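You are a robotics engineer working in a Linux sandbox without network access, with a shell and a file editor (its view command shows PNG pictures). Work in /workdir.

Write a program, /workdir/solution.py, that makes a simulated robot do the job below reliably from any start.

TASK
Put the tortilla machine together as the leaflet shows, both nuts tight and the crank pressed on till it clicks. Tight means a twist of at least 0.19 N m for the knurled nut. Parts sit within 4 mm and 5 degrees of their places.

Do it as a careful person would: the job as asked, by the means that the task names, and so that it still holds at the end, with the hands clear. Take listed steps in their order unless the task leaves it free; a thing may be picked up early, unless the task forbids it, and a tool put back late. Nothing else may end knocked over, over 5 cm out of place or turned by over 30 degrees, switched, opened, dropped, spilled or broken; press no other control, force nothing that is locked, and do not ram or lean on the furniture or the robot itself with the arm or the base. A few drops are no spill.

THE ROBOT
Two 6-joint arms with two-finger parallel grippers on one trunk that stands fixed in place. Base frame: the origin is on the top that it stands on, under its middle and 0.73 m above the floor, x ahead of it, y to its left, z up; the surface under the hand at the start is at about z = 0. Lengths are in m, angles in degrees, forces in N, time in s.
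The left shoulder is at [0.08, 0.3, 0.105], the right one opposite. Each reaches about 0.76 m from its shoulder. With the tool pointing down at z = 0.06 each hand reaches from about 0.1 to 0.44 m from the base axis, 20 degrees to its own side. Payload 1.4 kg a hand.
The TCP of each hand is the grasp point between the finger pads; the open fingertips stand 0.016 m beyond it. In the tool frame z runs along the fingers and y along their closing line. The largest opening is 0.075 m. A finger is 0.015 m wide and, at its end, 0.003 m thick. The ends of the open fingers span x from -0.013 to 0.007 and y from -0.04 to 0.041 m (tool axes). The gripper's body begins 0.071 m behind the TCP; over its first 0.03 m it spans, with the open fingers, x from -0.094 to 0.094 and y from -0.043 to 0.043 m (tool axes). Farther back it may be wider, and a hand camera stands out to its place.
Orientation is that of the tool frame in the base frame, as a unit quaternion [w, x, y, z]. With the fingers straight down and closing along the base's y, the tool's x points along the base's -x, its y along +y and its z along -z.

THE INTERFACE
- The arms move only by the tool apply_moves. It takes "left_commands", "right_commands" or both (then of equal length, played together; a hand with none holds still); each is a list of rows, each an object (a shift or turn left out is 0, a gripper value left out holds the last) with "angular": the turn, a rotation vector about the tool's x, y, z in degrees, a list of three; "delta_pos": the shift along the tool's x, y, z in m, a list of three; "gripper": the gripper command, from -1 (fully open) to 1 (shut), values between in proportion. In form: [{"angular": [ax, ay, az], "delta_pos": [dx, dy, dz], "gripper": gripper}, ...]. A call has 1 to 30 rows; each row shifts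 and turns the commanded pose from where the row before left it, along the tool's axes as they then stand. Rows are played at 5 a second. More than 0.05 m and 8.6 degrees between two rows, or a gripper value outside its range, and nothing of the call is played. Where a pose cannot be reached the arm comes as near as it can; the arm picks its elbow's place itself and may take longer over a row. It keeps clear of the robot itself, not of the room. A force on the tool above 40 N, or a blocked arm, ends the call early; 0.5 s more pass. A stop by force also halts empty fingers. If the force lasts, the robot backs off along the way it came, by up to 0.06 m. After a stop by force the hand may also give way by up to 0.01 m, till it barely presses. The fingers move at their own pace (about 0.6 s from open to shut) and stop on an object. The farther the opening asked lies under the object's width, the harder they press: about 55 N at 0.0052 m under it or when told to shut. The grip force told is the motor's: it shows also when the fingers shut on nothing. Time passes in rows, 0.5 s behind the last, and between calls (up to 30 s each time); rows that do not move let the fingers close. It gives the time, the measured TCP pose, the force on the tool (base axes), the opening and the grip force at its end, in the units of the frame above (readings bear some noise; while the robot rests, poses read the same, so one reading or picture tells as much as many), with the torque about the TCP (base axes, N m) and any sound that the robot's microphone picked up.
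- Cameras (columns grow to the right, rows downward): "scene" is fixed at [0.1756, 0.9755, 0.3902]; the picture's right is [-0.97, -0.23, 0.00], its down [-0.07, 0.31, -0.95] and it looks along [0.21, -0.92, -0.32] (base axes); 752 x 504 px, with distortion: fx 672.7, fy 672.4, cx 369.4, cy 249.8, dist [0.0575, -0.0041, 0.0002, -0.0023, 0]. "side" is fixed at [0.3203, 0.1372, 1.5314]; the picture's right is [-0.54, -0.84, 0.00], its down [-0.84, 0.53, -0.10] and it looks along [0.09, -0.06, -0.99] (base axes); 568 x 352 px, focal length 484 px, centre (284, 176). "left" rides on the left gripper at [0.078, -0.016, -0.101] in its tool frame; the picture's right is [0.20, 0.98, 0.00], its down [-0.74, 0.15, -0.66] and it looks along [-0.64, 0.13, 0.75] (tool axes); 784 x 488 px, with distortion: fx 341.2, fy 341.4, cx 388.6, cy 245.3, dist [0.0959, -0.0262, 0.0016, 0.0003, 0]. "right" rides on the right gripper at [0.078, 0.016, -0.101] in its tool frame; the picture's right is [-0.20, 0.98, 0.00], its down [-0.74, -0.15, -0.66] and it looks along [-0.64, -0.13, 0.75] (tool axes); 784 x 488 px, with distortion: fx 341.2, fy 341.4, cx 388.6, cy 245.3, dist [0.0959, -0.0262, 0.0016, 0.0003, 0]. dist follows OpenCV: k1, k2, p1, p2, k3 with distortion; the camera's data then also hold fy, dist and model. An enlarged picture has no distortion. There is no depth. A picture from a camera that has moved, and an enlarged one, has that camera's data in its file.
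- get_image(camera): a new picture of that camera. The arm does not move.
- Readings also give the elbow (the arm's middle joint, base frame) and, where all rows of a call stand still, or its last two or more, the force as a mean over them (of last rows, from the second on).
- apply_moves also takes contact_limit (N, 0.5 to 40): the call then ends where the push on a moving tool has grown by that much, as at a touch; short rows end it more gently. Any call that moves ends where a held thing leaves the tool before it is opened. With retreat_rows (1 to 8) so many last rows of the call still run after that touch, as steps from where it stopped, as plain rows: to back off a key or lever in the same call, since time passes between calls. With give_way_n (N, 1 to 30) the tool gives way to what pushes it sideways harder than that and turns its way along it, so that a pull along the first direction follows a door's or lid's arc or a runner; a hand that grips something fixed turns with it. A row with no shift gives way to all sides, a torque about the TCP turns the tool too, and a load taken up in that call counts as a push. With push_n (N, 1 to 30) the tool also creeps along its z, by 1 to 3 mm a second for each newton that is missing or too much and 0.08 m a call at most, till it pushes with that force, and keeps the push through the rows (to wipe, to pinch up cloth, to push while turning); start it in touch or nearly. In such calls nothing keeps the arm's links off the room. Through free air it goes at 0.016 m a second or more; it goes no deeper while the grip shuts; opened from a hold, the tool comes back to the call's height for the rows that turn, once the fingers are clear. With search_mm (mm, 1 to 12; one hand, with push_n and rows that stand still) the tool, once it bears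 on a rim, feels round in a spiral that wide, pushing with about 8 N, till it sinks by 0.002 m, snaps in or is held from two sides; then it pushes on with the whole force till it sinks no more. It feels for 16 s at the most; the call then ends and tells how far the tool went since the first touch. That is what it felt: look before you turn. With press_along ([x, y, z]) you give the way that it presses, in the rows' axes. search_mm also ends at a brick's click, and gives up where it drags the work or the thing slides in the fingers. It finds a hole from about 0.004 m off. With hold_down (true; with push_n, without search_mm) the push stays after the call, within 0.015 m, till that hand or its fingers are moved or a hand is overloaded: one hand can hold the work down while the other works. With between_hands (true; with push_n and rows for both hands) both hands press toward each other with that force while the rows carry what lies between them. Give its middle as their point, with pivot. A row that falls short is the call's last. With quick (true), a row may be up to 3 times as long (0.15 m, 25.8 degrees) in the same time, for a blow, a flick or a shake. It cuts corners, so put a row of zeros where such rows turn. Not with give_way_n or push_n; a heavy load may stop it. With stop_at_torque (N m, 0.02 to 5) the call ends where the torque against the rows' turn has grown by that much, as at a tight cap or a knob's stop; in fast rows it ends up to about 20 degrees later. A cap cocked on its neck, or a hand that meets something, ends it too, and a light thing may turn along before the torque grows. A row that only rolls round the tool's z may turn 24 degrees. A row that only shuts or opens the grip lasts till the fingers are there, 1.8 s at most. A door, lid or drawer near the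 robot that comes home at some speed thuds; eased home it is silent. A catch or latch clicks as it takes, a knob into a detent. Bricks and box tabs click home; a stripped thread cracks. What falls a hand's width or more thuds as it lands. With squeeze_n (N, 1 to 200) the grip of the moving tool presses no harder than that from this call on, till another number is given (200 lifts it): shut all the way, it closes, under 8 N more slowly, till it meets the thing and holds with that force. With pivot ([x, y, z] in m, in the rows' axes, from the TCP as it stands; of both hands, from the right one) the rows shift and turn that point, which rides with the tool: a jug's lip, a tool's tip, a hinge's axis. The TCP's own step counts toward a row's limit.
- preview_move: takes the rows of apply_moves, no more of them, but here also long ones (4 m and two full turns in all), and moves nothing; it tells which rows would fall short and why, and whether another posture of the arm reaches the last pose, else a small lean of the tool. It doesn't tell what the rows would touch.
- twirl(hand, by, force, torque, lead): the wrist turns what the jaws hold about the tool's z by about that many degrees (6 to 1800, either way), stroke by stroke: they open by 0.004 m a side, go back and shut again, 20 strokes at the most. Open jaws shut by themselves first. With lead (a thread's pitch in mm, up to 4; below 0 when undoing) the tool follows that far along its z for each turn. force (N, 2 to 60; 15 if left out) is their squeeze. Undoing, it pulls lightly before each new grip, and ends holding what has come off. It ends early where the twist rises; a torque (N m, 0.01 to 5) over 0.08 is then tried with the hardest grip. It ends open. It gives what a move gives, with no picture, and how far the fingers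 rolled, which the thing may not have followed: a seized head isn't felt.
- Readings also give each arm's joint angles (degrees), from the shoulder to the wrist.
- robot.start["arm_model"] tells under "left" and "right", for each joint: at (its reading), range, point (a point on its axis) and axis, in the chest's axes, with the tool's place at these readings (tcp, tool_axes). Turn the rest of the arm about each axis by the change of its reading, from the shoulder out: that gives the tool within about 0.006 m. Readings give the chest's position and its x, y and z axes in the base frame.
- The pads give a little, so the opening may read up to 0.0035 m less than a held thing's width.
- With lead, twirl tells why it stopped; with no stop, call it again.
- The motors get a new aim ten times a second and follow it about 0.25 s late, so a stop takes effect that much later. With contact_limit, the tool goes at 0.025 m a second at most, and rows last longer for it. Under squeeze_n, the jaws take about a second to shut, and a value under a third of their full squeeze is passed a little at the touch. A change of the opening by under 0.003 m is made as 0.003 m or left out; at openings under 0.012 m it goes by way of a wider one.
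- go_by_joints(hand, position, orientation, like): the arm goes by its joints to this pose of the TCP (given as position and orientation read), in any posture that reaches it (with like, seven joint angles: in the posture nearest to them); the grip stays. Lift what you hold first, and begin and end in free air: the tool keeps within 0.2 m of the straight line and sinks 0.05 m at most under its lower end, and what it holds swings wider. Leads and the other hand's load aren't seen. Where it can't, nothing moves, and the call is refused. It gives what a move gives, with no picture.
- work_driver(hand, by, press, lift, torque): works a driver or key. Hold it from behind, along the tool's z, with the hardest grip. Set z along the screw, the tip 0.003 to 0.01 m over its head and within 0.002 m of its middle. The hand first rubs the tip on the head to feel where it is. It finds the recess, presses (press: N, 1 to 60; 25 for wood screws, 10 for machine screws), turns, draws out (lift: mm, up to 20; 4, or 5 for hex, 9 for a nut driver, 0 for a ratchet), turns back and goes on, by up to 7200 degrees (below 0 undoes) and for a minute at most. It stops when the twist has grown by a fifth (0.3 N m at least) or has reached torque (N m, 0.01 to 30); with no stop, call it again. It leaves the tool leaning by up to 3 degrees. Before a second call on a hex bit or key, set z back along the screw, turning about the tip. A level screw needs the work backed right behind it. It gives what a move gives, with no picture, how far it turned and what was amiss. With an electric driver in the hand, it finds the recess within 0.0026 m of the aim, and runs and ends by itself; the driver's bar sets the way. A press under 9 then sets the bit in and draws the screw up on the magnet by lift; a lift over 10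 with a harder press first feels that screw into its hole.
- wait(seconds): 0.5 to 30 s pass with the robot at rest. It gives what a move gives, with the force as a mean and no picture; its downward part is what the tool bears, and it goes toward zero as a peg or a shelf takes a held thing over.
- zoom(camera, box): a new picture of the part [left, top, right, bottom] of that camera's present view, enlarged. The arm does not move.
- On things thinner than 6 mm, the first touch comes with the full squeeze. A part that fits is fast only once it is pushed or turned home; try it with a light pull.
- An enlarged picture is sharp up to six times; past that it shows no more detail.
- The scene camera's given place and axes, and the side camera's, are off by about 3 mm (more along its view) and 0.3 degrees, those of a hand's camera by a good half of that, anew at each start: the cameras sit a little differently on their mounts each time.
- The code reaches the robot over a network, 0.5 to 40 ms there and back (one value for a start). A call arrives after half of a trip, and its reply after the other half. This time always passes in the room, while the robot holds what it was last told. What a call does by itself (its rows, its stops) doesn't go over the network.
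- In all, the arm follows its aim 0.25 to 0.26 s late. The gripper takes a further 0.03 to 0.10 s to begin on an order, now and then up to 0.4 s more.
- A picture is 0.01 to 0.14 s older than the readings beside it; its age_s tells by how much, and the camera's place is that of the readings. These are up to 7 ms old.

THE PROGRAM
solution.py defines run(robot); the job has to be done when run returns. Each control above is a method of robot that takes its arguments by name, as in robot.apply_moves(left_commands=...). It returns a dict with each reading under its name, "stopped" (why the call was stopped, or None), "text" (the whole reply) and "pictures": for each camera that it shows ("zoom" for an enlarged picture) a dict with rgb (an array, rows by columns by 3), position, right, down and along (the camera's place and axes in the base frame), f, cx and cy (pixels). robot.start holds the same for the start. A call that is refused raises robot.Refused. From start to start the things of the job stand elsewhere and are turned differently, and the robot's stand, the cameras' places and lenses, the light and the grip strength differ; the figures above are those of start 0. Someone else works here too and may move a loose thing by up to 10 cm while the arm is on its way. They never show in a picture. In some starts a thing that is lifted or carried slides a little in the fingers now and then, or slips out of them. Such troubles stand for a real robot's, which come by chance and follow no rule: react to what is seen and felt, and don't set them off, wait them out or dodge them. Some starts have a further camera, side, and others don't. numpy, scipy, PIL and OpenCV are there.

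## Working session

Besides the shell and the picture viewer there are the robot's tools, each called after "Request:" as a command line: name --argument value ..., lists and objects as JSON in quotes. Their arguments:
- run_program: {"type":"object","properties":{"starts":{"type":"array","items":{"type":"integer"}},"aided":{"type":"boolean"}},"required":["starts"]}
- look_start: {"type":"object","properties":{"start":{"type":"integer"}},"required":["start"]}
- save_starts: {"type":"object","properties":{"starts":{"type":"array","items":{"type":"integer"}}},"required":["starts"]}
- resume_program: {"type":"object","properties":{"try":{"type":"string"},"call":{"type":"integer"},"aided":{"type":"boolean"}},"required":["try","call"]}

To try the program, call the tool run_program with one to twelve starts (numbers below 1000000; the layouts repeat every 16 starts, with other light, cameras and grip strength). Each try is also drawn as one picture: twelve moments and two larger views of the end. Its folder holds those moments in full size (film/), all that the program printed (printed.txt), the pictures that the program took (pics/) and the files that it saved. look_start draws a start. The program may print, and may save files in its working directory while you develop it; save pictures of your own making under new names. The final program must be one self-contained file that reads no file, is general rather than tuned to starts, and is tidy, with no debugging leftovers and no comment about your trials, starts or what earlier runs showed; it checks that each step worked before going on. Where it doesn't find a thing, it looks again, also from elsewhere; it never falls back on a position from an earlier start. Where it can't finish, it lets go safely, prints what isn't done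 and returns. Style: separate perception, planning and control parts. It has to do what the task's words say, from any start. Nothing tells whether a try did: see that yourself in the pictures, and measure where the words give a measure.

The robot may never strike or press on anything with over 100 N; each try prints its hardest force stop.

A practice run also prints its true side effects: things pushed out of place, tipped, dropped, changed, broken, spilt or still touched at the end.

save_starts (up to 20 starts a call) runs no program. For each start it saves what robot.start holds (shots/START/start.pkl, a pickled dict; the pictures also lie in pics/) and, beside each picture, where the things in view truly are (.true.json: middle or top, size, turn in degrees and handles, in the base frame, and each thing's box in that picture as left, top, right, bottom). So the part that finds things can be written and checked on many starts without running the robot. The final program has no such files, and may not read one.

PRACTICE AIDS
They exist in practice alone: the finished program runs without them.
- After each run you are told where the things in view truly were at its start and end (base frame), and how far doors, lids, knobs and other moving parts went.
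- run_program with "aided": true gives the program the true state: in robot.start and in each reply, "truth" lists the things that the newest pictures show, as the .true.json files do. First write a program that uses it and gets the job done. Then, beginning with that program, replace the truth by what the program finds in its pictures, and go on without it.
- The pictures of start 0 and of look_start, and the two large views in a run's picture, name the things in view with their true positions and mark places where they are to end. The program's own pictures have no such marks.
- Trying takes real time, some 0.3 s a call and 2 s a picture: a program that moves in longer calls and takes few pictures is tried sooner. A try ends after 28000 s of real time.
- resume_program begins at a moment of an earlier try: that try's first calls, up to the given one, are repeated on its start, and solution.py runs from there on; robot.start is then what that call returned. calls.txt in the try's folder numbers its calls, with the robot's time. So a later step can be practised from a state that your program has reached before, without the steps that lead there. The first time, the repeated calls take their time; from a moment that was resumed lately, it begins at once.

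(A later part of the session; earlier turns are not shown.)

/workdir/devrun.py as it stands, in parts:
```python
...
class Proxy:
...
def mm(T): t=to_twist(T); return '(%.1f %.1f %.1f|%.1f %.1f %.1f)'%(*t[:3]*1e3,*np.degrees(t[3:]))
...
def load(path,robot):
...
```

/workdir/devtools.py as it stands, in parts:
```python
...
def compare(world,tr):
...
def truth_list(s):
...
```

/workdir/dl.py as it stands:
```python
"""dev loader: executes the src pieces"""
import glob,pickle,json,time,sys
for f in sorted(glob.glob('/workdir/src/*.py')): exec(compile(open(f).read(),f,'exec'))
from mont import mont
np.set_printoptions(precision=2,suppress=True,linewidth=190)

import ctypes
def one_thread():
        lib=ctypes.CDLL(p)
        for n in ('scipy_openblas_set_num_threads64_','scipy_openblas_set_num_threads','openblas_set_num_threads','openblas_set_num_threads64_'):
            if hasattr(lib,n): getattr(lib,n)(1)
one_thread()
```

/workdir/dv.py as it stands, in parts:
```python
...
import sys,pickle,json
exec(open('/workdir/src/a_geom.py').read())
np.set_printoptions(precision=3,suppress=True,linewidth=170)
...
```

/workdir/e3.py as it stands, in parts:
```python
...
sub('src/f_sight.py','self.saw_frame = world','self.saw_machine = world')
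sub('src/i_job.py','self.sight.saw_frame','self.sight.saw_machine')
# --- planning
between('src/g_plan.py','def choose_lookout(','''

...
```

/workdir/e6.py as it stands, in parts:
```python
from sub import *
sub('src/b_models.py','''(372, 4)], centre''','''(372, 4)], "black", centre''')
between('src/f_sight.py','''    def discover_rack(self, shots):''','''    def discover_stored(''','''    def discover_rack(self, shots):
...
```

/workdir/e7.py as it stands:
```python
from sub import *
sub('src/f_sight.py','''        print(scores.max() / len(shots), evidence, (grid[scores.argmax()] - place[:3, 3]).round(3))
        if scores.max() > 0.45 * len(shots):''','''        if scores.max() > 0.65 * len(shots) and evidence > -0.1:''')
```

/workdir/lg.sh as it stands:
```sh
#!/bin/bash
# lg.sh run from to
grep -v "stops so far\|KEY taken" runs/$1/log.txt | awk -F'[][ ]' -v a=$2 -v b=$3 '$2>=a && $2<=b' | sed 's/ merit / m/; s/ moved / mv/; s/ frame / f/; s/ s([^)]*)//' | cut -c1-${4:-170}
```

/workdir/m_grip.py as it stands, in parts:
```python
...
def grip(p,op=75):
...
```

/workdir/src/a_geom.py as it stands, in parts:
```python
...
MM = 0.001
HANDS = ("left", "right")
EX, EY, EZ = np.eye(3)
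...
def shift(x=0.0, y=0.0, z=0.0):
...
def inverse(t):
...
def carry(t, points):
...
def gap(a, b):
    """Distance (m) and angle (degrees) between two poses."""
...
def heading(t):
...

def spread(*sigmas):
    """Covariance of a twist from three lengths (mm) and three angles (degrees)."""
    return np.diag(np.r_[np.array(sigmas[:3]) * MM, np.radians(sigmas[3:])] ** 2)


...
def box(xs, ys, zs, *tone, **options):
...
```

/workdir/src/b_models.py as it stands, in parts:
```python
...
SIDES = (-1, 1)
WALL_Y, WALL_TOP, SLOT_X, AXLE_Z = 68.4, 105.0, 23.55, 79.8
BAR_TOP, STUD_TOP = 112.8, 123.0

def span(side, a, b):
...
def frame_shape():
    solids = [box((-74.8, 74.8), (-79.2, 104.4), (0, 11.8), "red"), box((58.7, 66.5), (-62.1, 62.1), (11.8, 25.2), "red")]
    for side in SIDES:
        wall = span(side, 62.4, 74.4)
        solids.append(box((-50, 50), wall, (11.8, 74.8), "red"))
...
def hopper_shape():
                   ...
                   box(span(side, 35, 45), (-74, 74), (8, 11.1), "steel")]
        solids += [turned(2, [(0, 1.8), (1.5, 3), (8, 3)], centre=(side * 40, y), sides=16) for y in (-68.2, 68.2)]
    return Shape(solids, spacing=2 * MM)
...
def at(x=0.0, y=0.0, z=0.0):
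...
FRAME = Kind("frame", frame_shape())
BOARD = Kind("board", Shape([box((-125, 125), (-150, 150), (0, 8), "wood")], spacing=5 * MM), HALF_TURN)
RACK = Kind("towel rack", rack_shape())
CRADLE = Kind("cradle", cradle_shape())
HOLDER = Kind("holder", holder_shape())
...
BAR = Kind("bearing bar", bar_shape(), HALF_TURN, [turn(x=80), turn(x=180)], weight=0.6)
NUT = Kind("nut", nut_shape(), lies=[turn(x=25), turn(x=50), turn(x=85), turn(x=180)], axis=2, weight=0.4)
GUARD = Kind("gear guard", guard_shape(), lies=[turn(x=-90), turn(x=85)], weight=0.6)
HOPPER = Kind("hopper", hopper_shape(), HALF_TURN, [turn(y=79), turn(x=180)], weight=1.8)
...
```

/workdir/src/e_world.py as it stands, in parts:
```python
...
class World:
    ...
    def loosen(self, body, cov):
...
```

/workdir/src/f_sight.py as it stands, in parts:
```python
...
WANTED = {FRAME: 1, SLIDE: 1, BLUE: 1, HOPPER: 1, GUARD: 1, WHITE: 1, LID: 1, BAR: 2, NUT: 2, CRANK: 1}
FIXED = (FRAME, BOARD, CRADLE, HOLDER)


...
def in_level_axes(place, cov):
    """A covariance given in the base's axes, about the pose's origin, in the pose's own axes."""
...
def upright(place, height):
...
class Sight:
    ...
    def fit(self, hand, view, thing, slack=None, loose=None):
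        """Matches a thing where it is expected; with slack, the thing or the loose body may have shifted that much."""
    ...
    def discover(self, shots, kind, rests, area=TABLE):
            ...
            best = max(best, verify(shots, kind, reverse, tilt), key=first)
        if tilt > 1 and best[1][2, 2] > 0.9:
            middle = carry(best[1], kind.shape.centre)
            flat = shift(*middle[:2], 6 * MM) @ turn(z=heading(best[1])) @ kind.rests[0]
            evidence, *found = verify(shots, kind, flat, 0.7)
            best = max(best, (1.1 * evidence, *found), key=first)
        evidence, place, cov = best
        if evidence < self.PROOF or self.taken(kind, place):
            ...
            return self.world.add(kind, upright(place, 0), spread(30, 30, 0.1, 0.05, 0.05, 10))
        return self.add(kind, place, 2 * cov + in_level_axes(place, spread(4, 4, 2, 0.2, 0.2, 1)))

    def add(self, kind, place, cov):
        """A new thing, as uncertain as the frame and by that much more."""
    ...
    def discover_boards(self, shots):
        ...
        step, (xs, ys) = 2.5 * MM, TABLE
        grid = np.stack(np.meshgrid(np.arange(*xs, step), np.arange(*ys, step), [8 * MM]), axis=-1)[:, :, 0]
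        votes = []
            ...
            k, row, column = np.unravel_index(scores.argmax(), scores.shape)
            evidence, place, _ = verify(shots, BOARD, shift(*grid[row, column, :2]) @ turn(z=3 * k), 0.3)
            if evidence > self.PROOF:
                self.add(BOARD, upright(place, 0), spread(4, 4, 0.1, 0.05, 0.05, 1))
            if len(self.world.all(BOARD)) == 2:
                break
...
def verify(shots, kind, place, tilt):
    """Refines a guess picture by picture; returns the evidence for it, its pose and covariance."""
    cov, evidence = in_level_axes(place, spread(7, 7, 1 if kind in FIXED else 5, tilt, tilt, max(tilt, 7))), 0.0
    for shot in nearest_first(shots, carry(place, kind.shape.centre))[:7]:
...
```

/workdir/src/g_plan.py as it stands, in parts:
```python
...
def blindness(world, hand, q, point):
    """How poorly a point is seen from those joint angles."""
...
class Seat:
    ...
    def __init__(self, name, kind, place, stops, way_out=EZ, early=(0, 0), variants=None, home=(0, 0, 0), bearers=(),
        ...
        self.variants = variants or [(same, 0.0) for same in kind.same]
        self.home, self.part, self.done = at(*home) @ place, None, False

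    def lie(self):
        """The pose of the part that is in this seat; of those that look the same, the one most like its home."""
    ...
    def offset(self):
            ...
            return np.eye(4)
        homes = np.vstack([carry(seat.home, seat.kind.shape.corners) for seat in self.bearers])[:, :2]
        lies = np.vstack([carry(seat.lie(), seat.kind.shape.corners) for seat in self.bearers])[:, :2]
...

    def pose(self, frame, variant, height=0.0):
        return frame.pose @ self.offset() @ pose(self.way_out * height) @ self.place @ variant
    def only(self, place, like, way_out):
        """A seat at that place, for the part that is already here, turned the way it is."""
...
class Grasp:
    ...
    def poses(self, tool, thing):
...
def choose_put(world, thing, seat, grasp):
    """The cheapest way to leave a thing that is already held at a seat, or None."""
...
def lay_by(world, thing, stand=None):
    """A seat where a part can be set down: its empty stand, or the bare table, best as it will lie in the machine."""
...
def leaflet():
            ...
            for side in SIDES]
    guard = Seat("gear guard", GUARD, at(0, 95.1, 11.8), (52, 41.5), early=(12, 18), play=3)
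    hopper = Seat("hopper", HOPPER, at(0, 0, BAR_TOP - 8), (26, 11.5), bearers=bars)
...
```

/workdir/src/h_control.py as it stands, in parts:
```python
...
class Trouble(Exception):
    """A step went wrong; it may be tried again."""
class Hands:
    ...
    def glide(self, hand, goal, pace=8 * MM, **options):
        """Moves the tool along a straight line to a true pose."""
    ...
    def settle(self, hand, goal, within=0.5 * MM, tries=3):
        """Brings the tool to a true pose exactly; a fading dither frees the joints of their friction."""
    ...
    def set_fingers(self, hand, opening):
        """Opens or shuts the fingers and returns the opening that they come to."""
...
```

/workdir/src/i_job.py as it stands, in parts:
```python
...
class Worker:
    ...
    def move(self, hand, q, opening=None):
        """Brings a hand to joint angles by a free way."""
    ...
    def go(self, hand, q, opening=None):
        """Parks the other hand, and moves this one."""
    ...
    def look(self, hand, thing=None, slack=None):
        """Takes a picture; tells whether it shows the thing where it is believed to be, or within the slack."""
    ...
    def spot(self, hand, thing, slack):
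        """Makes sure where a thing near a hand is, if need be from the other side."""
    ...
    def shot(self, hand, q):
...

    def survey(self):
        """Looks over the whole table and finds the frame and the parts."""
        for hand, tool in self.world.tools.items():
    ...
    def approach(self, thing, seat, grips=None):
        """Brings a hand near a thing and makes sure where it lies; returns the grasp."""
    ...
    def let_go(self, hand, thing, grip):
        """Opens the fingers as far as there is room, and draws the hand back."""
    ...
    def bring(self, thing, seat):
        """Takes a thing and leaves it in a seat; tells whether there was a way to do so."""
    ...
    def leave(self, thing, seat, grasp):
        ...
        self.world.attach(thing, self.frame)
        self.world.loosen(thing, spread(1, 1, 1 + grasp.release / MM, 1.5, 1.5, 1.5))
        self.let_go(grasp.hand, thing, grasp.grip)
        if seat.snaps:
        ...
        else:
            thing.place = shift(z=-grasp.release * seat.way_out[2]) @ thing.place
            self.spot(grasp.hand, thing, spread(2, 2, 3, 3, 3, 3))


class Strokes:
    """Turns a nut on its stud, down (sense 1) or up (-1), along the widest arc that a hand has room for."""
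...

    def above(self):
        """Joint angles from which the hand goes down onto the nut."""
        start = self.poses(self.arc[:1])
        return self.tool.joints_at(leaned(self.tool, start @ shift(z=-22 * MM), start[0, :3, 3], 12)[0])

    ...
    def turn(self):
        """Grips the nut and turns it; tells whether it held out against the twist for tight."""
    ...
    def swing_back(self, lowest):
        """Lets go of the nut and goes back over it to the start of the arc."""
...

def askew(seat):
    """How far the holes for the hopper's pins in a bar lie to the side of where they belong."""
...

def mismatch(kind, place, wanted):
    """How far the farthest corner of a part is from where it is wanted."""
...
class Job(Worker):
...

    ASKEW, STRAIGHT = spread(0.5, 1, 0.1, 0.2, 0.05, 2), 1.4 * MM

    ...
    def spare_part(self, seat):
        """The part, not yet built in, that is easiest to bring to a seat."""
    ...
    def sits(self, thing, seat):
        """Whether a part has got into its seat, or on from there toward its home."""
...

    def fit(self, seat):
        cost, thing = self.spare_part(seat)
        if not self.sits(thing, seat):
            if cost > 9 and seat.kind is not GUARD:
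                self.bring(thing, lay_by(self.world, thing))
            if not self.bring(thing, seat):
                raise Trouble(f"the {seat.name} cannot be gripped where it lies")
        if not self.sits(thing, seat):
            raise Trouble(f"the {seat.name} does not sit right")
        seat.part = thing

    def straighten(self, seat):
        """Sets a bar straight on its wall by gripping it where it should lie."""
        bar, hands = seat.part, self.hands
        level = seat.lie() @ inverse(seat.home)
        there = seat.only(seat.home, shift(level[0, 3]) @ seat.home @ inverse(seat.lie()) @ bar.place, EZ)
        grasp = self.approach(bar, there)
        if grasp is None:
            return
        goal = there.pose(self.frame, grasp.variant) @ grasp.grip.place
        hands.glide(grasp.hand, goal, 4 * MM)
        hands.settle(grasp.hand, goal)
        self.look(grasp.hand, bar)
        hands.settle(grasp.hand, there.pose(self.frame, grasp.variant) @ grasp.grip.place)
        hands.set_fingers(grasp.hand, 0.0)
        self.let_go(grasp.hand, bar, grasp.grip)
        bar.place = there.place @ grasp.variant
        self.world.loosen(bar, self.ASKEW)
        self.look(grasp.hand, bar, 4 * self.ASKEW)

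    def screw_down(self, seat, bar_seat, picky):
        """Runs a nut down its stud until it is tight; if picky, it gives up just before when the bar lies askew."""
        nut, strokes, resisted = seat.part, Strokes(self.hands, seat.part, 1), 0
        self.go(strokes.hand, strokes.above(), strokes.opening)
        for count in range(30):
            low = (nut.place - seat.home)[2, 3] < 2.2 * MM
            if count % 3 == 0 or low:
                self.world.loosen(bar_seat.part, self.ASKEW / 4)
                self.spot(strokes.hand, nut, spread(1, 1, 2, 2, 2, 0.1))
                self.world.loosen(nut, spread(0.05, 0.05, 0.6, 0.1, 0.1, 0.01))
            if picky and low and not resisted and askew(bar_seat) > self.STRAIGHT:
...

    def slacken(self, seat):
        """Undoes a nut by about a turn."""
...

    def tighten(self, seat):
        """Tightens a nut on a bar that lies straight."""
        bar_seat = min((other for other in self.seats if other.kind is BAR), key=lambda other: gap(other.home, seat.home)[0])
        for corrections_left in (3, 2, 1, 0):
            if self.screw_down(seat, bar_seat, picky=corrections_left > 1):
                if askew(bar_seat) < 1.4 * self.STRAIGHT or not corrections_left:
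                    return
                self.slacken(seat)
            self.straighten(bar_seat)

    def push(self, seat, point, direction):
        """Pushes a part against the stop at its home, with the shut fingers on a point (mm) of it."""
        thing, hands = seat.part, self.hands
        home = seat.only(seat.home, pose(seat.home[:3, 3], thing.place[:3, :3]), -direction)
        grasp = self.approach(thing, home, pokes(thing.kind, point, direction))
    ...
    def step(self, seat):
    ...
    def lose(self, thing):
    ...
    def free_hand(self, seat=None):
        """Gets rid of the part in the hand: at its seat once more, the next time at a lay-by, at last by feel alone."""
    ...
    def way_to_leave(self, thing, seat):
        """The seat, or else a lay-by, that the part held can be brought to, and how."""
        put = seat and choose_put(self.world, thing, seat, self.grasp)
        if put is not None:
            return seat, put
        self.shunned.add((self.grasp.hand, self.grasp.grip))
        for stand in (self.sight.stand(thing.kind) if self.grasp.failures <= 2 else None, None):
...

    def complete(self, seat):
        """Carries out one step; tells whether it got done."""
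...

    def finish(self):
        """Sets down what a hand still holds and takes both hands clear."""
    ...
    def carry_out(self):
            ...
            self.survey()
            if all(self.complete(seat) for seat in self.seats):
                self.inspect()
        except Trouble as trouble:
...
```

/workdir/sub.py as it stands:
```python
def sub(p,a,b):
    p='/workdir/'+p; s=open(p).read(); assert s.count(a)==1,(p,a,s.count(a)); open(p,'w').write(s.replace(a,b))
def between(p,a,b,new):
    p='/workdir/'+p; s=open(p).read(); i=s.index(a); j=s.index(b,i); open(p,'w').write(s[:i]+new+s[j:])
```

```bash
cd /workdir; cat > t41.py <<'E'
from devrun import *
class R: start=None; Refused=Exception
def level_fit(homes,lies):
    homes,lies=homes[:,:2],lies[:,:2]
    moments = (homes - homes.mean(axis=0)).T @ lies
    angle = np.degrees(np.arctan2(moments[0, 1] - moments[1, 0], np.trace(moments)))
    return shift(*lies.mean(axis=0)) @ turn(z=angle) @ shift(*-homes.mean(axis=0))
for a in sys.argv[1:]:
    run,n=a.split(':'); job=load('runs/%s/st/%s.pkl'%(run,n),Proxy(R))
    holes=np.array([[-40,0,26.7],[40,0,26.7]])*MM
    lies=np.vstack([carry(s.lie(),holes) for s in job.seats[2:4]])
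    pins=np.array([[-40,-68.1,0],[40,-68.1,0],[-40,68.1,0],[40,68.1,0]])*MM
    r=(carry(level_fit(pins,lies),pins)-lies)[:,:2]
    print(a,(np.linalg.norm(r,axis=1)*1e3).round(2),[mm(s.lie()) for s in job.seats[2:4]])
E
python t41.py 025_start16:{157,228,299,330,821} 025_start18:{152,222,291,320,347} 025_start22:{149,212,282,311,338} 025_start25:{150,217,286,316,345} 025_start29:{147,222,292,323,357}; ./lg.sh 025_start18 321 347;  ./lg.sh 025_start22 312 338; ./lg.sh 025_start25 317 345; ./lg.sh 025_start29 324 357
```

```text
025_start16:157 [1.15 0.24 0.98 0.41] ['(-1.0 -68.9 86.5|-0.1 -0.1 0.7)', '(-1.5 68.8 88.6|0.2 0.8 -0.3)']
025_start16:228 [1.75 0.33 0.91 0.73] ['(-0.8 -69.1 86.9|-0.4 0.2 1.2)', '(0.2 69.1 86.5|0.4 -0.1 -0.3)']
025_start16:299 [1.91 0.26 1.2  0.61] ['(-1.0 -69.1 87.0|-0.4 0.3 1.3)', '(0.2 69.2 86.5|0.2 -0.3 -0.6)']
025_start16:330 [1.31 0.29 0.61 0.58] ['(-1.3 -68.6 86.7|-0.5 0.4 0.8)', '(0.1 69.0 86.6|0.1 -0.2 -0.3)']
025_start16:821 [1.36 0.4  1.11 0.65] ['(-0.8 -69.2 86.8|-0.5 0.2 0.4)', '(0.1 68.8 86.9|-0.4 -0.1 -0.6)']
025_start18:152 [0.08 0.18 0.27 0.08] ['(-1.2 -68.2 86.7|0.5 0.2 0.2)', '(-1.9 68.5 88.6|1.9 1.1 0.4)']
025_start18:222 [0.22 0.06 0.07 0.2 ] ['(-0.7 -68.6 86.5|-0.0 -0.2 -0.0)', '(-0.3 68.1 86.9|0.5 -0.0 -0.0)']
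025_start18:291 [0.33 0.12 0.17 0.42] ['(-0.7 -68.4 86.2|0.1 -0.2 0.1)', '(-0.4 68.3 86.5|0.4 0.1 0.3)']
025_start18:320 [0.33 0.17 0.28 0.48] ['(-0.8 -68.3 86.1|0.1 -0.1 0.2)', '(-0.3 68.2 86.5|0.4 0.1 0.4)']
025_start18:347 [0.36 0.17 0.26 0.49] ['(-0.8 -68.3 86.1|0.2 -0.1 0.2)', '(-0.3 68.2 86.5|0.2 0.0 0.4)']
025_start22:149 [0.57 0.85 0.74 0.48] ['(0.2 -67.7 86.4|-0.4 0.0 -0.2)', '(-2.4 69.6 87.9|1.4 0.8 -0.0)']
025_start22:212 [0.3  0.41 0.71 0.13] ['(0.5 -68.0 86.8|-0.4 0.2 0.3)', '(-0.6 69.2 86.6|0.3 0.1 -0.1)']
025_start22:282 [0.23 0.68 0.73 0.25] ['(0.4 -67.7 86.5|-0.3 0.2 -0.2)', '(-0.6 69.3 86.6|0.0 0.1 -0.3)']
025_start22:311 [0.34 0.57 0.45 0.25] ['(0.2 -67.4 86.3|-0.3 0.3 -0.2)', '(-0.9 69.2 86.6|0.0 0.1 -0.1)']
025_start22:338 [0.27 0.66 0.55 0.21] ['(0.3 -67.6 86.3|-0.1 0.2 -0.2)', '(-0.9 69.1 86.6|0.0 0.1 -0.1)']
025_start25:150 [0.08 0.41 0.09 0.26] ['(0.5 -68.7 86.4|-0.3 -0.3 -0.2)', '(-0.2 68.6 86.9|1.3 0.4 0.2)']
025_start25:217 [0.25 0.35 0.31 0.41] ['(0.4 -68.8 87.0|-0.6 0.2 -0.3)', '(-0.0 67.8 86.6|-0.0 0.5 0.7)']
025_start25:286 [0.59 0.44 0.29 0.16] ['(0.3 -68.1 86.7|-0.1 0.1 -0.7)', '(0.2 67.8 86.5|-0.3 0.1 0.3)']
025_start25:316 [0.46 0.51 0.19 0.23] ['(0.2 -68.1 86.5|-0.0 0.2 -0.7)', '(0.0 68.0 86.5|-0.3 0.1 0.3)']
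025_start25:345 [0.4  0.46 0.17 0.23] ['(0.2 -68.4 86.5|-0.4 0.2 -0.6)', '(0.1 68.0 86.5|-0.2 0.1 0.3)']
025_start29:147 [0.69 0.12 0.38 0.26] ['(-0.2 -68.0 86.5|-0.5 -0.1 -0.3)', '(-0.8 68.2 87.2|0.9 -0.2 0.3)']
025_start29:222 [0.04 0.06 0.1  0.12] ['(0.2 -68.9 86.9|-1.2 0.1 0.1)', '(0.5 68.5 86.4|1.6 -0.6 -0.1)']
025_start29:292 [0.16 0.32 0.36 0.13] ['(0.1 -68.2 86.8|-0.7 0.2 0.2)', '(0.3 68.2 86.4|0.7 -0.2 0.2)']
025_start29:323 [0.24 0.06 0.43 0.17] ['(-0.1 -68.0 86.6|-0.6 0.3 -0.1)', '(0.2 68.5 86.4|0.7 -0.3 0.5)']
025_start29:357 [0.19 0.05 0.36 0.15] ['(-0.1 -68.1 86.5|-0.6 0.3 -0.1)', '(0.2 68.5 86.5|0.7 -0.3 0.4)']
[322 607s]  look l hopper m0.80  mv(1.8 0.2 1.6|0.4 -0.1 -0.4) at (113.5 -223.4 8.6|0.6 -0.5 -175.7) fram 0.73/766
[324 609s]  look l hopper m0.81  mv(-1.2 -1.4 -0.8|-0.5 -0.0 0.4) at (114.6 -221.9 7.8|0.5 0.2 -175.3) fram 0.60/817
[324 609s] approach hopper left c1.2 rel0.0 w3.0 (5.0 -49.5 48.6|173.9 0.0 -46.6)
[328 616s]  fingers l 0.0 -> 2.7 F 51.9
[330 618s]  look l hopper m0.81  mv(2.9 2.9 2.3|0.1 -0.5 0.4) at (111.5 -223.7 40.4|-0.7 0.4 -174.7) fram 0.64/681
[332 623s]  look l hopper m0.80  mv(-0.1 0.7 -0.1|0.1 0.4 -0.2) at (-0.6 0.0 130.7|-1.2 0.6 179.6) gear 0.82/518
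[336 628s]  look l hopper m0.80  mv(-0.0 -0.2 -0.3|-0.2 0.1 0.1) at (-0.6 1.0 116.6|-0.1 -0.3 179.8) gear 0.82/591
[339 633s]  look l hopper m0.78  mv(-0.1 -0.4 -0.1|-0.1 0.0 0.0) at (-0.9 0.7 116.7|0.0 0.1 179.9) gear 0.81/590
[342 636s]  lower 11.5->-1.0: 0.9 [ 1. -1.  0.]
[344 637s]  look l hopper m0.80  mv(0.0 -0.6 -0.2|-0.1 -0.1 -0.0) at (-0.1 -0.8 106.0|-0.3 -0.1 179.8) gear 0.86/652
[347 641s]  look l hopper m0.76  mv(-0.3 0.2 -0.5|-0.1 0.3 -0.1) at (0.2 -1.0 105.5|-0.7 -0.3 179.8) gear 0.70/584
[347 641s] DONE hopper (0.2 -1.0 105.5|-0.7 -0.3 179.8)
[347 641s] == checkpoint hopper cpu 107 mem 596
[314 620s]  look r hopper m0.82  mv(-0.1 -0.0 0.1|-0.0 0.0 -0.0) at (185.8 -193.7 5.1|-0.3 1.6 3.1) -
[316 621s]  look r hopper m0.80  mv(-0.0 -0.0 0.1|-0.0 -0.0 -0.0) at (185.8 -193.7 5.2|-0.3 1.6 3.1) -
[316 621s] approach hopper right c1.8 rel0.0 w3.0 (-5.7 -49.5 47.7|0.0 140.0 0.0)
[320 628s]  fingers r 0.0 -> 2.6 F 55.9
[322 630s]  look r hopper m0.79  mv(0.0 0.4 -1.0|-0.3 0.2 0.8) at (187.4 -191.0 34.4|-0.4 1.3 4.3) -
[324 636s]  look r hopper m0.79  mv(-1.9 0.7 -1.6|-0.2 0.3 0.4) at (-2.4 -0.4 128.6|-0.6 0.2 0.4) bear 0.82/335
[328 641s]  look r hopper m0.80  mv(-0.3 -0.1 0.0|-0.1 0.0 0.1) at (0.1 2.5 118.7|0.1 -0.0 0.6) bear 0.83/422
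[330 644s]  look r hopper m0.79  mv(-0.2 -0.4 -0.1|-0.1 -0.1 -0.0) at (-0.5 1.2 116.4|-0.1 0.0 0.4) bear 0.84/389
[333 647s]  lower 11.5->-1.0: 1.4 [1. 2. 2.]
[335 648s]  look r hopper m0.82  mv(-0.3 -0.4 -0.3|-0.1 0.3 -0.1) at (0.3 1.1 106.4|-0.0 0.1 0.2) bear 0.82/348
[338 652s]  look r hopper m0.82  mv(0.2 0.0 -0.9|0.2 0.2 0.1) at (0.5 1.1 105.5|0.2 0.3 0.3) bear 0.79/381
[338 652s] DONE hopper (0.5 1.1 105.5|0.2 0.3 0.3)
[338 652s] == checkpoint hopper cpu 111 mem 595
[319 640s]  look r hopper m0.71  mv(-1.9 -1.6 4.2|-0.7 -0.2 -0.2) at (145.1 -166.9 8.8|-2.3 0.0 1.1) fram 0.66/1560
[321 642s]  look r hopper m0.70  mv(0.5 -1.3 1.3|-0.1 -0.2 -0.2) at (145.6 -168.2 10.1|-2.4 -0.2 0.9) fram 0.66/1385
[323 644s]  look r hopper m0.62  mv(0.1 0.9 -0.5|-0.1 0.0 0.3) at (145.7 -167.3 9.5|-2.5 -0.2 1.2) bear 0.81/472
[323 644s] approach hopper right c0.6 rel0.0 w3.0 (-35.4 -4.1 49.4|-116.4 116.4 20.5)
[327 651s]  fingers r 0.0 -> 2.5 F 52.8
[329 652s]  look r hopper m0.62  mv(-0.3 2.0 -0.4|0.1 0.1 1.0) at (146.5 -165.8 34.5|-2.5 -0.1 2.5) fram 0.60/1708
[331 658s]  look r hopper m0.67  mv(2.5 0.7 -1.7|0.6 -0.1 0.1) at (4.3 4.8 130.2|1.2 -0.5 0.0) bear 0.87/276
[335 663s]  look r hopper m0.72  mv(-0.8 1.0 -0.8|-0.0 0.1 0.1) at (1.5 1.4 114.0|-0.1 -0.1 0.1) fram 0.69/447
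[337 666s]  look r hopper m0.65  mv(-0.2 0.3 -0.2|0.0 -0.0 0.1) at (0.4 0.6 116.0|-0.1 0.1 0.2) fram 0.70/458
[340 669s]  lower 11.5->-1.0: 1.3 [ 2.  2. -0.]
[342 670s]  look r hopper m0.76  mv(0.7 -1.0 -0.1|-0.0 0.0 -0.1) at (1.1 0.1 105.8|-0.0 -0.3 0.2) nut 0.88/313
[345 674s]  look r hopper m0.79  mv(0.1 0.1 -0.6|0.1 0.2 -0.1) at (1.2 0.2 105.2|0.1 -0.1 0.1) fram 0.70/407
[345 674s] DONE hopper (1.2 0.2 105.2|0.1 -0.1 0.1)
[345 674s] == checkpoint hopper cpu 114 mem 598
[327 636s]  look r hopper m0.80  mv(0.4 2.2 3.9|1.1 -0.2 -0.1) at (157.5 -245.2 11.0|0.5 1.7 176.5) fram 0.63/1462
[329 637s]  look r hopper m0.80  mv(0.3 -0.9 0.4|0.2 0.1 0.0) at (157.3 -244.2 11.4|0.4 2.1 176.5) fram 0.65/1277
[331 639s]  look r hopper m0.77  mv(0.0 0.6 0.2|0.0 0.0 -0.1) at (157.2 -244.8 11.7|0.3 2.1 176.4) bear 0.75/384
[331 639s] approach hopper right c1.2 rel0.0 w3.0 (35.4 -13.9 49.4|116.4 116.4 -20.5)
[335 646s]  fingers r 0.0 -> 2.5 F 55.2
[337 648s]  look r hopper m0.81  mv(-0.7 -0.9 -1.7|-0.5 0.2 1.0) at (157.5 -240.7 39.3|0.2 0.5 177.5) bear 0.80/483
[339 652s]  look r hopper m0.76  mv(-1.0 0.3 -1.5|-0.1 0.2 0.4) at (0.1 -0.4 127.2|0.3 -0.3 -179.8) fram 0.66/429
[343 658s]  look r hopper m0.77  mv(-1.7 0.5 -1.1|-0.1 -0.0 0.0) at (0.3 0.9 118.1|0.1 0.1 -179.6) fram 0.58/493
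[346 662s]  look r hopper m0.78  mv(0.1 -0.9 -1.0|0.1 -0.0 0.1) at (-0.0 1.4 115.0|-0.1 -0.2 -180.0) fram 0.69/442
[349 667s]  look r hopper m0.77  mv(-0.2 -0.4 -0.5|0.1 -0.1 -0.0) at (-0.4 0.9 113.3|0.4 0.5 180.0) fram 0.67/497
[352 670s]  lower 11.5->-1.0: 1.6 [3. 4. 2.]
[354 671s]  look r hopper m0.78  mv(1.0 -1.6 -1.6|-0.1 -0.2 0.0) at (-0.3 1.6 105.0|0.0 0.2 -179.9) fram 0.72/456
[357 675s]  look r hopper m0.80  mv(0.0 -0.4 -1.5|-0.5 -0.1 -0.2) at (-0.3 2.0 103.5|0.1 -1.0 179.9) fram 0.67/433
[357 675s] DONE hopper (-0.3 2.0 103.5|0.1 -1.0 179.9)
[357 675s] == checkpoint hopper cpu 111 mem 598
```

```bash
cd /workdir; cat > p1.py <<'E'
from sub import *
# models
sub('src/b_models.py','WALL_Y, WALL_TOP, SLOT_X, AXLE_Z = 68.4,','WALL_Y, WALL_TOP, SLOT_X, AXLE_Z = 68.1,')
sub('src/b_models.py','box((-74.8, 74.8), (-79.2, 104.4), (0, 11.8), "red")','box((-74.8, 74.8), (-79.7, 104.3), (0, 11.8), "red")')
sub('src/b_models.py','wall = span(side, 62.4, 74.4)','wall = span(side, WALL_Y - 6, WALL_Y + 6)')
sub('src/b_models.py','for y in (-68.2, 68.2)]','for y in (-WALL_Y, WALL_Y)]')
sub('src/g_plan.py','GUARD, at(0, 95.1, 11.8)','GUARD, at(0, 95, 11.8)')
# level fit
sub('src/a_geom.py','''def spread(*sigmas):''','''def level_fit(points, targets):
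    """The level shift and turn that bring points nearest to their targets."""
    points, targets = points[:, :2], targets[:, :2]
    moments = (points - points.mean(axis=0)).T @ targets
    angle = np.degrees(np.arctan2(moments[0, 1] - moments[1, 0], np.trace(moments)))
    return shift(*targets.mean(axis=0)) @ turn(z=angle) @ shift(*-points.mean(axis=0))


def spread(*sigmas):''')
between('src/g_plan.py','        homes = np.vstack([carry(seat.home','    def pose(self, frame','''        return level_fit(np.vstack([carry(seat.home, seat.kind.shape.corners) for seat in self.bearers]),
                         np.vstack([carry(seat.lie(), seat.kind.shape.corners) for seat in self.bearers]))

''')
sub('src/g_plan.py','self.home, self.part, self.done = at(*home) @ place, None, False','self.home, self.part, self.done, self.tries = at(*home) @ place, None, False, 0')
# leave
sub('src/i_job.py','''        self.world.loosen(thing, spread(1, 1, 1 + grasp.release / MM, 1.5, 1.5, 1.5))
''','''        self.world.loosen(thing, spread(1, 1, 1, 1.5, 1.5, 1.5))
''')
sub('src/i_job.py','''            thing.place = shift(z=-grasp.release * seat.way_out[2]) @ thing.place
            self.spot(grasp.hand, thing, spread(2, 2, 3, 3, 3, 3))
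''','''            thing.place = shift(z=(seat.place @ grasp.variant - thing.place)[2, 3]) @ thing.place
            self.spot(grasp.hand, thing, spread(2, 2, 3, 3, 3, 3))
''')
between('src/i_job.py','def askew(seat):','def mismatch(','''def misfit(bars, places):
    """How far the hopper's pins would at best be off the holes of the bars, were these at those places."""
    holes = np.array([[-40, 0, 26.7], [40, 0, 26.7]]) * MM
    pins, lies = (np.vstack([carry(place, holes) for place in poses]) for poses in ([bar.home for bar in bars], places))
    return np.linalg.norm((carry(level_fit(pins, lies), pins) - lies)[:, :2], axis=1).max()


''')
sub('src/i_job.py','ASKEW, STRAIGHT = spread(0.5, 1, 0.1, 0.2, 0.05, 2), 1.4 * MM','ASKEW, PIN_PLAY, TRIES = spread(0.5, 1, 0.1, 0.2, 0.05, 2), 0.75 * MM, 6')
between('src/i_job.py','    def fit(self, seat):','    def slacken(','''    def fit(self, seat):
        cost, thing = self.spare_part(seat)
        if not self.sits(thing, seat):
            if cost > 9 and seat.kind is not GUARD:
                self.bring(thing, lay_by(self.world, thing))
            if not self.bring(thing, seat):
                raise Trouble(f"the {seat.name} cannot be gripped where it lies")
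        if not self.sits(thing, seat):
            self.look_again([thing], spread(3, 3, 5, 3, 3, 3))
        if not self.sits(thing, seat):
            raise Trouble(f"the {seat.name} does not sit right")
        seat.part = thing

    def straighten(self, seat, aside):
        """Sets a bar straight on its wall, that far to the side, by gripping it where it should lie."""
        bar, hands = seat.part, self.hands
        along = (seat.lie() - seat.home)[0, 3]
        there = seat.only(seat.home, shift(along, aside) @ seat.home @ inverse(seat.lie()) @ bar.place, EZ)
        grasp = self.approach(bar, there)
        if grasp is None:
            return
        hands.glide(grasp.hand, there.pose(self.frame, grasp.variant) @ grasp.grip.place, 4 * MM)
        self.look(grasp.hand, bar)
        hands.settle(grasp.hand, there.pose(self.frame, grasp.variant) @ grasp.grip.place, 0.3 * MM)
        hands.set_fingers(grasp.hand, 0.0)
        self.let_go(grasp.hand, bar, grasp.grip)
        bar.place = there.place @ grasp.variant
        self.world.loosen(bar, self.ASKEW)
        self.look(grasp.hand, bar, 4 * self.ASKEW)

    def screw_down(self, seat, bar):
        """Runs a nut down its stud until it is tight, and looks from two sides how the bar then lies."""
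        nut, strokes, resisted = seat.part, Strokes(self.hands, seat.part, 1), 0
        self.go(strokes.hand, strokes.above(), strokes.opening)
        for count in range(30):
            low = (nut.place - seat.home)[2, 3] < 2.2 * MM
            if count % 3 == 0 or low and not resisted:
                self.world.loosen(bar, self.ASKEW / 4)
                self.spot(strokes.hand, nut, spread(1, 1, 2, 2, 2, 0.1))
                self.world.loosen(nut, spread(0.05, 0.05, 0.6, 0.1, 0.1, 0.01))
            if count == 0:
                self.hands.glide(strokes.hand, strokes.poses(strokes.arc[:1], MM)[0], 5 * MM)
            resisted = resisted + 1 if strokes.turn() and low else 0
            if resisted == 2:
                break
            strokes.swing_back(seat.home[2, 3])
        else:
            raise Trouble("the nut does not get tight")
        self.let_go(strokes.hand, nut, strokes.grip)
        self.world.loosen(bar, self.ASKEW / 4)
        self.look(strokes.hand, bar, 6 * self.ASKEW)
        for share in (0.5, 1.0):
            self.move(strokes.hand, strokes.above(share))
            self.look(strokes.hand, bar)

''')
sub('src/i_job.py','''    def above(self):
        """Joint angles from which the hand goes down onto the nut."""
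        start = self.poses(self.arc[:1])
''','''    def above(self, share=0.0):
        """Joint angles from which the hand goes down onto the nut, that share of the way along the arc."""
        start = self.poses([self.arc[int(share * (len(self.arc) - 1))]])
''')
between('src/i_job.py','    def tighten(self, seat):','    def push(','''    def tighten(self, seat):
        """Tightens a nut, with its bar lying so that the hopper's pins will find their holes."""
        bars = sorted((other for other in self.seats if other.kind is BAR), key=lambda bar: gap(bar.home, seat.home)[0])
        fixed = any(other.done for other in self.seats if other.kind is NUT)
        for corrections_left in (2, 1, 0):
            self.screw_down(seat, bars[0].part)
            aside = np.clip((bars[fixed].lie() - bars[fixed].home)[1, 3], -0.7 * MM, 0.7 * MM)
            places = [bars[0].lie(), bars[1].lie() if fixed else shift(y=aside) @ bars[1].home]
            if misfit(bars, places) < self.PIN_PLAY or not corrections_left:
                return
            self.slacken(seat)
            self.straighten(bars[0], aside * fixed)

''')
between('src/i_job.py','    def complete(self, seat):','    def finish(self):','''    def attempt(self, seat):
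        """Tries one step once."""
        seat.tries += 1
        try:
            self.free_hand(seat)
            self.step(seat)
            seat.done = True
        except (Trouble, np.linalg.LinAlgError) as trouble:
            print(f"{seat.name}: {trouble}")
            if isinstance(trouble, Lost) and not isinstance(trouble.thing.parent, Tool):
                self.lose(trouble.thing)
            elif seat.kind is HOPPER and seat.tries == 2:
                for other in self.seats:
                    other.done &= other.kind is not NUT

    def assemble(self):
        """Works on the first step that is not done, until all are or one has been tried too often."""
        while True:
            seat = next((seat for seat in self.seats if not seat.done), None)
            if seat is None or seat.tries == self.TRIES:
                return seat is None
            self.attempt(seat)

    def inspect(self):
        """Looks at the machine from both sides and notes the parts that have left their seats."""
        self.look_again([seat.part for seat in self.seats], spread(1, 1, 1, 0.5, 0.5, 0.5))
        for seat in self.seats:
            seat.done = self.sits(seat.part, seat)

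''')
sub('src/i_job.py','''            if all(self.complete(seat) for seat in self.seats):
''','''            if self.assemble():
''')
sub('src/i_job.py','''    def survey(self):
''','''    def look_again(self, things, slack):
        """Looks at things from either side, allowing that they are that far from where they were believed to be."""
        middle = np.mean([carry(thing.pose, thing.kind.shape.centre) for thing in things], axis=0)
        for thing in things:
            self.world.loosen(thing, slack)
        for hand in HANDS:
            self.shot(hand, min(self.OUTLOOKS, key=lambda q: blindness(self.world, hand, q, middle)))

    def survey(self):
''')
sub('src/i_job.py','''        put = seat and choose_put(self.world, thing, seat, self.grasp)
        if put is not None:
            return seat, put
''','''        put = seat and seat.kind is thing.kind and choose_put(self.world, thing, seat, self.grasp)
        if put:
            return seat, put
''')
# survey
sub('src/f_sight.py','''        if tilt > 1 and best[1][2, 2] > 0.9:
            middle = carry(best[1], kind.shape.centre)
            flat = shift(*middle[:2], 6 * MM) @ turn(z=heading(best[1])) @ kind.rests[0]
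            evidence, *found = verify(shots, kind, flat, 0.7)
            best = max(best, (1.1 * evidence, *found), key=first)
''','''        if tilt > 1 and best[1][2, 2] > 0.9:
            flat = shift(*carry(best[1], kind.shape.centre)[:2]) @ turn(z=heading(best[1])) @ kind.rests[0]
            evidence, *found = max((verify(shots, kind, at(z=level) @ flat, 0.7) for level in (0, BOARD_TOP)), key=first)
            best = max(best, (1.1 * evidence, *found), key=first)
''')
sub('src/f_sight.py','2 * cov + in_level_axes(place, spread(4, 4, 2, 0.2, 0.2, 1))','2 * cov + in_level_axes(place, spread(2.5, 2.5, 1, 0.2, 0.2, 1))')
sub('src/f_sight.py','spread(7, 7, 1 if kind in FIXED else 5, tilt, tilt, max(tilt, 7))','spread(7, 7, 1 if tilt < 1 else 5, tilt, tilt, max(tilt, 7))')
sub('src/f_sight.py','FIXED = (FRAME, BOARD, CRADLE, HOLDER)\n','')
sub('src/b_models.py','BAR_TOP, STUD_TOP = 112.8, 123.0','BAR_TOP, STUD_TOP, BOARD_TOP = 112.8, 123.0, 8.0')
sub('src/b_models.py','(-150, 150), (0, 8), "wood")','(-150, 150), (0, BOARD_TOP), "wood")')
sub('src/f_sight.py','np.arange(*ys, step), [8 * MM])','np.arange(*ys, step), [BOARD_TOP * MM])')
E
grep -n "FIXED" src/*.py; cat t39.py; cat t30.py | head -40; cat truth.py | head -60
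```

```text
src/f_sight.py:10:FIXED = (FRAME, BOARD, CRADLE, HOLDER)
src/f_sight.py:282:    cov, evidence = in_level_axes(place, spread(7, 7, 1 if kind in FIXED else 5, tilt, tilt, max(tilt, 7))), 0.0
from t25 import *
run=sys.argv[1]; kinds=[globals()[k] for k in sys.argv[2:]]
s,w,si,shots=offline(run); S=shots[1:9]+shots[10:]
TR={}
for t in truth_list(s%16):
    k,T=truth_pose(t)
    if k is not None: TR.setdefault(k,[]).append(T)
def err(kind,place):
    T=min(TR[kind],key=lambda T:gap(T,place)[0]); p=nearest_twin(kind,place,T)
    return '%s %.0f'%(((carry(p,kind.shape.centre)-carry(T,kind.shape.centre))*1e3).round().astype(int),gap(p,T)[1])
v=dl.verify
def ver(shots,kind,place,tilt):
    out=v(shots,kind,place,tilt)
    if kind in kinds: print(kind.name,'tilt',round(tilt,1),err(kind,place),'-> %.2f'%out[0],err(kind,out[1]),(np.sqrt(np.diag(out[2]))[:3]*1e3).round(1))
    return out
dl.verify=ver
reg=Sight.register
def register(self,shots):
    reg(self,shots); print('  registered',[(t.kind.name,err(t.kind,t.pose)) for t in w.things if t.kind in kinds+[FRAME]])
Sight.register=register
si.discover_missing(S)
print(compare(w,truth_list(s%16)))
from t25 import *
s,w,si,shots=offline(sys.argv[1]); S=shots[1:9]+shots[10:]
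tr=Sight.track; line=[]
def track(self,hand,view,thing,slack=None,loose=None):
    cam=w.cameras[hand]; g=w.between(cam,thing)[0]; sur=w.surprise
    val=[]
    w.surprise=lambda *a:(val.append(sur(*a)),val[-1])[1]
    f=tr(self,hand,view,thing,slack,loose); del w.surprise
    if f.length>100: line.append('%s %.2f%s/%.0f'%(thing.kind.name[:4],f.merit,'' if f.taken else 'X',val[-1] if val else -1))
    return f
Sight.track=track
ta=Sight.track_all
def tall(self,hand,view,*a):
    line.clear(); ta(self,hand,view,*a); fr=w.all(FRAME)
    print(hand[0],[i for i,x in enumerate(shots) if x.view is view],(fr[0].pose[:2,3]*1e3).round(),'%.1f'%heading(fr[0].pose),' '.join(line))
Sight.track_all=tall
si.discover_missing(S)
print(compare(w,truth_list(s)))
for h in HANDS: print(h,w.tools[h].bend.round(1),(w.tools[h].offset*1e3).round())
from dl import *
def truth_pose(t):
    """pose of my model from a truth entry (tilt ignored)"""
    n=t['name']; c=np.array(t['centre']); y=t.get('yaw',0)
    tab={'tortilla machine frame':(FRAME,90),'white roller':(WHITE,180),'blue roller':(BLUE,180),'bearing bar':(BAR,90),'gear guard':(GUARD,90),
         'dough hopper':(HOPPER,90),'hopper lid':(LID,90),'tortilla slide':(SLIDE,90),'knurled nut':(NUT,0),'machine crank':(CRANK,0),'parts board':(BOARD,90)}
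    if n not in tab: return None,None
    k,d=tab[n]
    if k is BOARD: c[2]=0.004
    return k,pose(c)@turn(z=y+d)@pose(-k.shape.centre)
```

```bash
cd /workdir; ls -la p1.py; grep -c "level_fit" src/*.py; grep -n "def assemble\|def complete" src/i_job.py
```

```text
-rw-r--r-- 1 agent agent 10422 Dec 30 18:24 p1.py
src/a_geom.py:0
src/b_models.py:0
src/c_kin.py:0
src/d_vision.py:0
src/e_world.py:0
src/f_sight.py:0
src/g_plan.py:0
src/h_control.py:0
src/i_job.py:0
519:    def complete(self, seat):
```

```bash
cd /workdir; cp -r src src_025; python p1.py && python - <<'E'
from sub import *
sub('src/f_sight.py','''            evidence, place, _ = verify(shots, BOARD, shift(*grid[row, column, :2]) @ turn(z=3 * k), 0.3)
            if evidence > self.PROOF:
                self.add(BOARD, upright(place, 0), spread(4, 4, 0.1, 0.05, 0.05, 1))
''','''            place = shift(*grid[row, column, :2]) @ turn(z=3 * k)
            evidence = verify(shots, BOARD, place, 0.3)[0]
            if evidence > self.PROOF:
                self.add(BOARD, place, spread(2.5, 2.5, 0.1, 0.05, 0.05, 1.5))
''')
sub('t39.py','print(compare(w,truth_list(s%16)))','print(run,compare(w,truth_list(s%16)))')
E
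cat t25.py | head -30; ls runs | tail -12; for s in 16 18; do (python t39.py 025_start$s | tail -1) & done; wait;  for s in 22 29; do (python t39.py 025_start$s | tail -1) & done; wait; grep -h "survey f" runs/025_start{16,18,22,29}/log.txt
```

```text
"""offline survey from a run's pictures"""
from devtools import *
import resource,dl
from PIL import Image
def run_pics(run,hand=None):
    out=[]
    for f in sorted(glob.glob(f'runs/{run}/pics/*.json')):
        if 'true' in f: continue
        j=json.load(open(f)); j['rgb']=np.array(Image.open(f[:-4]+'png').convert('RGB')); out.append((f.split('/')[-1][:-5],j))
    return out
def offline(run):
    s=int(run.split('start')[1]); P=run_pics(run); P0=[p for p in P if p[0].startswith('000')]; P=P[len(P0):]
    st=dict(pickle.load(open(f'shots/{s%16}/start.pkl','rb')))
    w=World(st); si=Sight(w,st); shots=[]
    for n,p in P[:18]:
        h=n.split('_')[1]; w.follow_picture(h,p); w.tools[h].opening=0.0
        w.follow(other_hand(h),forward(other_hand(h),Worker.PARK))
        si.calibrate(h,p); shots.append(Shot(si,h,si.view(h,p)))
    return s,w,si,shots
if __name__=='__main__':
    t0=time.process_time(); s,w,si,shots=offline(sys.argv[1]); S=shots[1:9]+shots[10:]
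    si.discover_missing(S)
    print('%.0fs'%(time.process_time()-t0),compare(w,truth_list(s)))
    ims=[overlay(sh.view,[(t.kind.shape,inverse(sh.camera)@t.pose,(0,255,0)) for t in w.things]) for sh in S[8:]]
    mont('v/a.jpg',ims,3,scale=0.65)
023_start9
024_start1
024_start10
024_start15
024_start5
024_start7
025_start16
025_start18
025_start22
025_start25
025_start29
rp
025_start18 frame [ 5 -2 -1] 0; whit [ 4 -1  0] 1; blue [ 4 -2  1] 0; bar [ 6 -1 -1] 1; bar [ 6 -1 -1] 0; guard [ 5  0 -1] 1; hopper [ 8 -3 -1] 0; lid [11 -5 -2] 8; slide [ 5 -2  1] 0; nut [ 5 -1 -1] 0; nut [ 4 -2 -1] 0; crank [ 7 -4  1] 0; board [ 7 -4  0] 0; board [ 4 -1  0] 0
025_start16 frame [ 1  1 -1] 1; whit [4 1 1] 1; blue [4 2 2] 1; bar [3 0 0] 10; bar [6 1 0] 1; guard [6 0 0] 0; hopper [-2 -4 -1] 3; lid [-8 -2 -1] 2; slide [-2  2  0] 1; nut [ 5  1 -1] 0; nut [ 3  2 -1] 1; crank [-5 -2  0] 1; board [4 1 0] 1; board [-5 -2  0] 1
025_start22 frame [-1 -1  0] 0; whit [-5  1  2] 1; blue [-5  0  3] 1; bar [-2  0 -1] 4; bar [-1  0 -1] 10; guard [-4  2  1] 1; hopper [ 3 -1 -2] 2; lid [ 7 -5 -4] 1; slide [ 1 -3  0] 0; nut [-4  1  1] 1; nut [-2  0 -1] 0; crank [ 2 -2 -1] 1; board [-4  1  0] 0; board [ 1 -2  0] 0
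025_start29 frame [ 1  1 -1] 0; whit [1 2 1] 1; blue [1 2 2] 0; bar [2 2 0] 0; bar [2 2 0] 1; guard [3 2 0] 1; hopper [ 1 -2 -2] 1; lid [ 5 -4 -3] 2; slide [0 1 1] 1; nut [ 4  2 -2] 0; nut [ 2  3 -1] 3; crank [-1 -2  0] 2; board [2 2 0] 0; board [-3 -2  0] 1
[38 49s] survey frame [-1  1  0] 0; whit [-3  2  2] 0; blue [-3  2  2] 0; bar [-1  3  0] 10; bar [-3  3  0] 1; guard [-2  3  0] 1; hopper [ 1 -1 -1] 3; lid [-3  1  0] 3; slide [-4 12  8] 1; nut [-2  3  0] 0; nut [-2  2 -1] 1; crank [ 0 -2  0] 1; board [-3  2  0] 0; board [-1 -1  0] 0 rack [ 55. -26.]
[38 50s] survey frame [ 0 -5 -1] 0; whit [ 2 -5  1] 0; blue [ 1 -4  1] 0; bar [ 2 -5 -1] 1; bar [ 1 -5  0] 0; guard [ 3 -5 -1] 1; hopper [ 0 -8 -1] 1; lid [  1 -10  -1] 9; slide [-11   4  10] 2 !!!; nut [ 1 -5 -1] 0; nut [ 2 -3 -2] 0; crank [-2 -8 -1] 1; board [-1 -8  0] 1; board [ 1 -5  0] 0 rack [  3. -11.]
[38 49s] survey frame [0 1 0] 0; whit [-1  2  2] 0; blue [0 3 3] 1; bar [1 1 0] 1; bar [1 0 0] 10; guard [0 2 1] 0; hopper [ 2  0 -2] 2; lid [ 3 -4 -3] 1; slide [-1 -1  0] 0; nut [0 2 1] 1; nut [ 0  2 -1] 0; crank [-1 -1 -2] 0; board [0 2 0] 0; board [-1 -1  0] 0 rack [ 2. -4.]
[38 48s] survey frame [-1  2 -1] 1; whit [-4  3  1] 1; blue [-4  2  2] 1; bar [-3  4  0] 1; bar [-3  4  0] 1; guard [-3  4  0] 1; hopper [ 2  1 -1] 0; lid [-18   9  13] 2 !!!; slide [ 1 -1  0] 0; nut [-2  4 -1] 0; nut [-3  2  0] 1; crank [ 2 -1 -1] 1; board [-3  3  0] 0; board [-1  0  0] 0 rack [ -5. -15.]
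```

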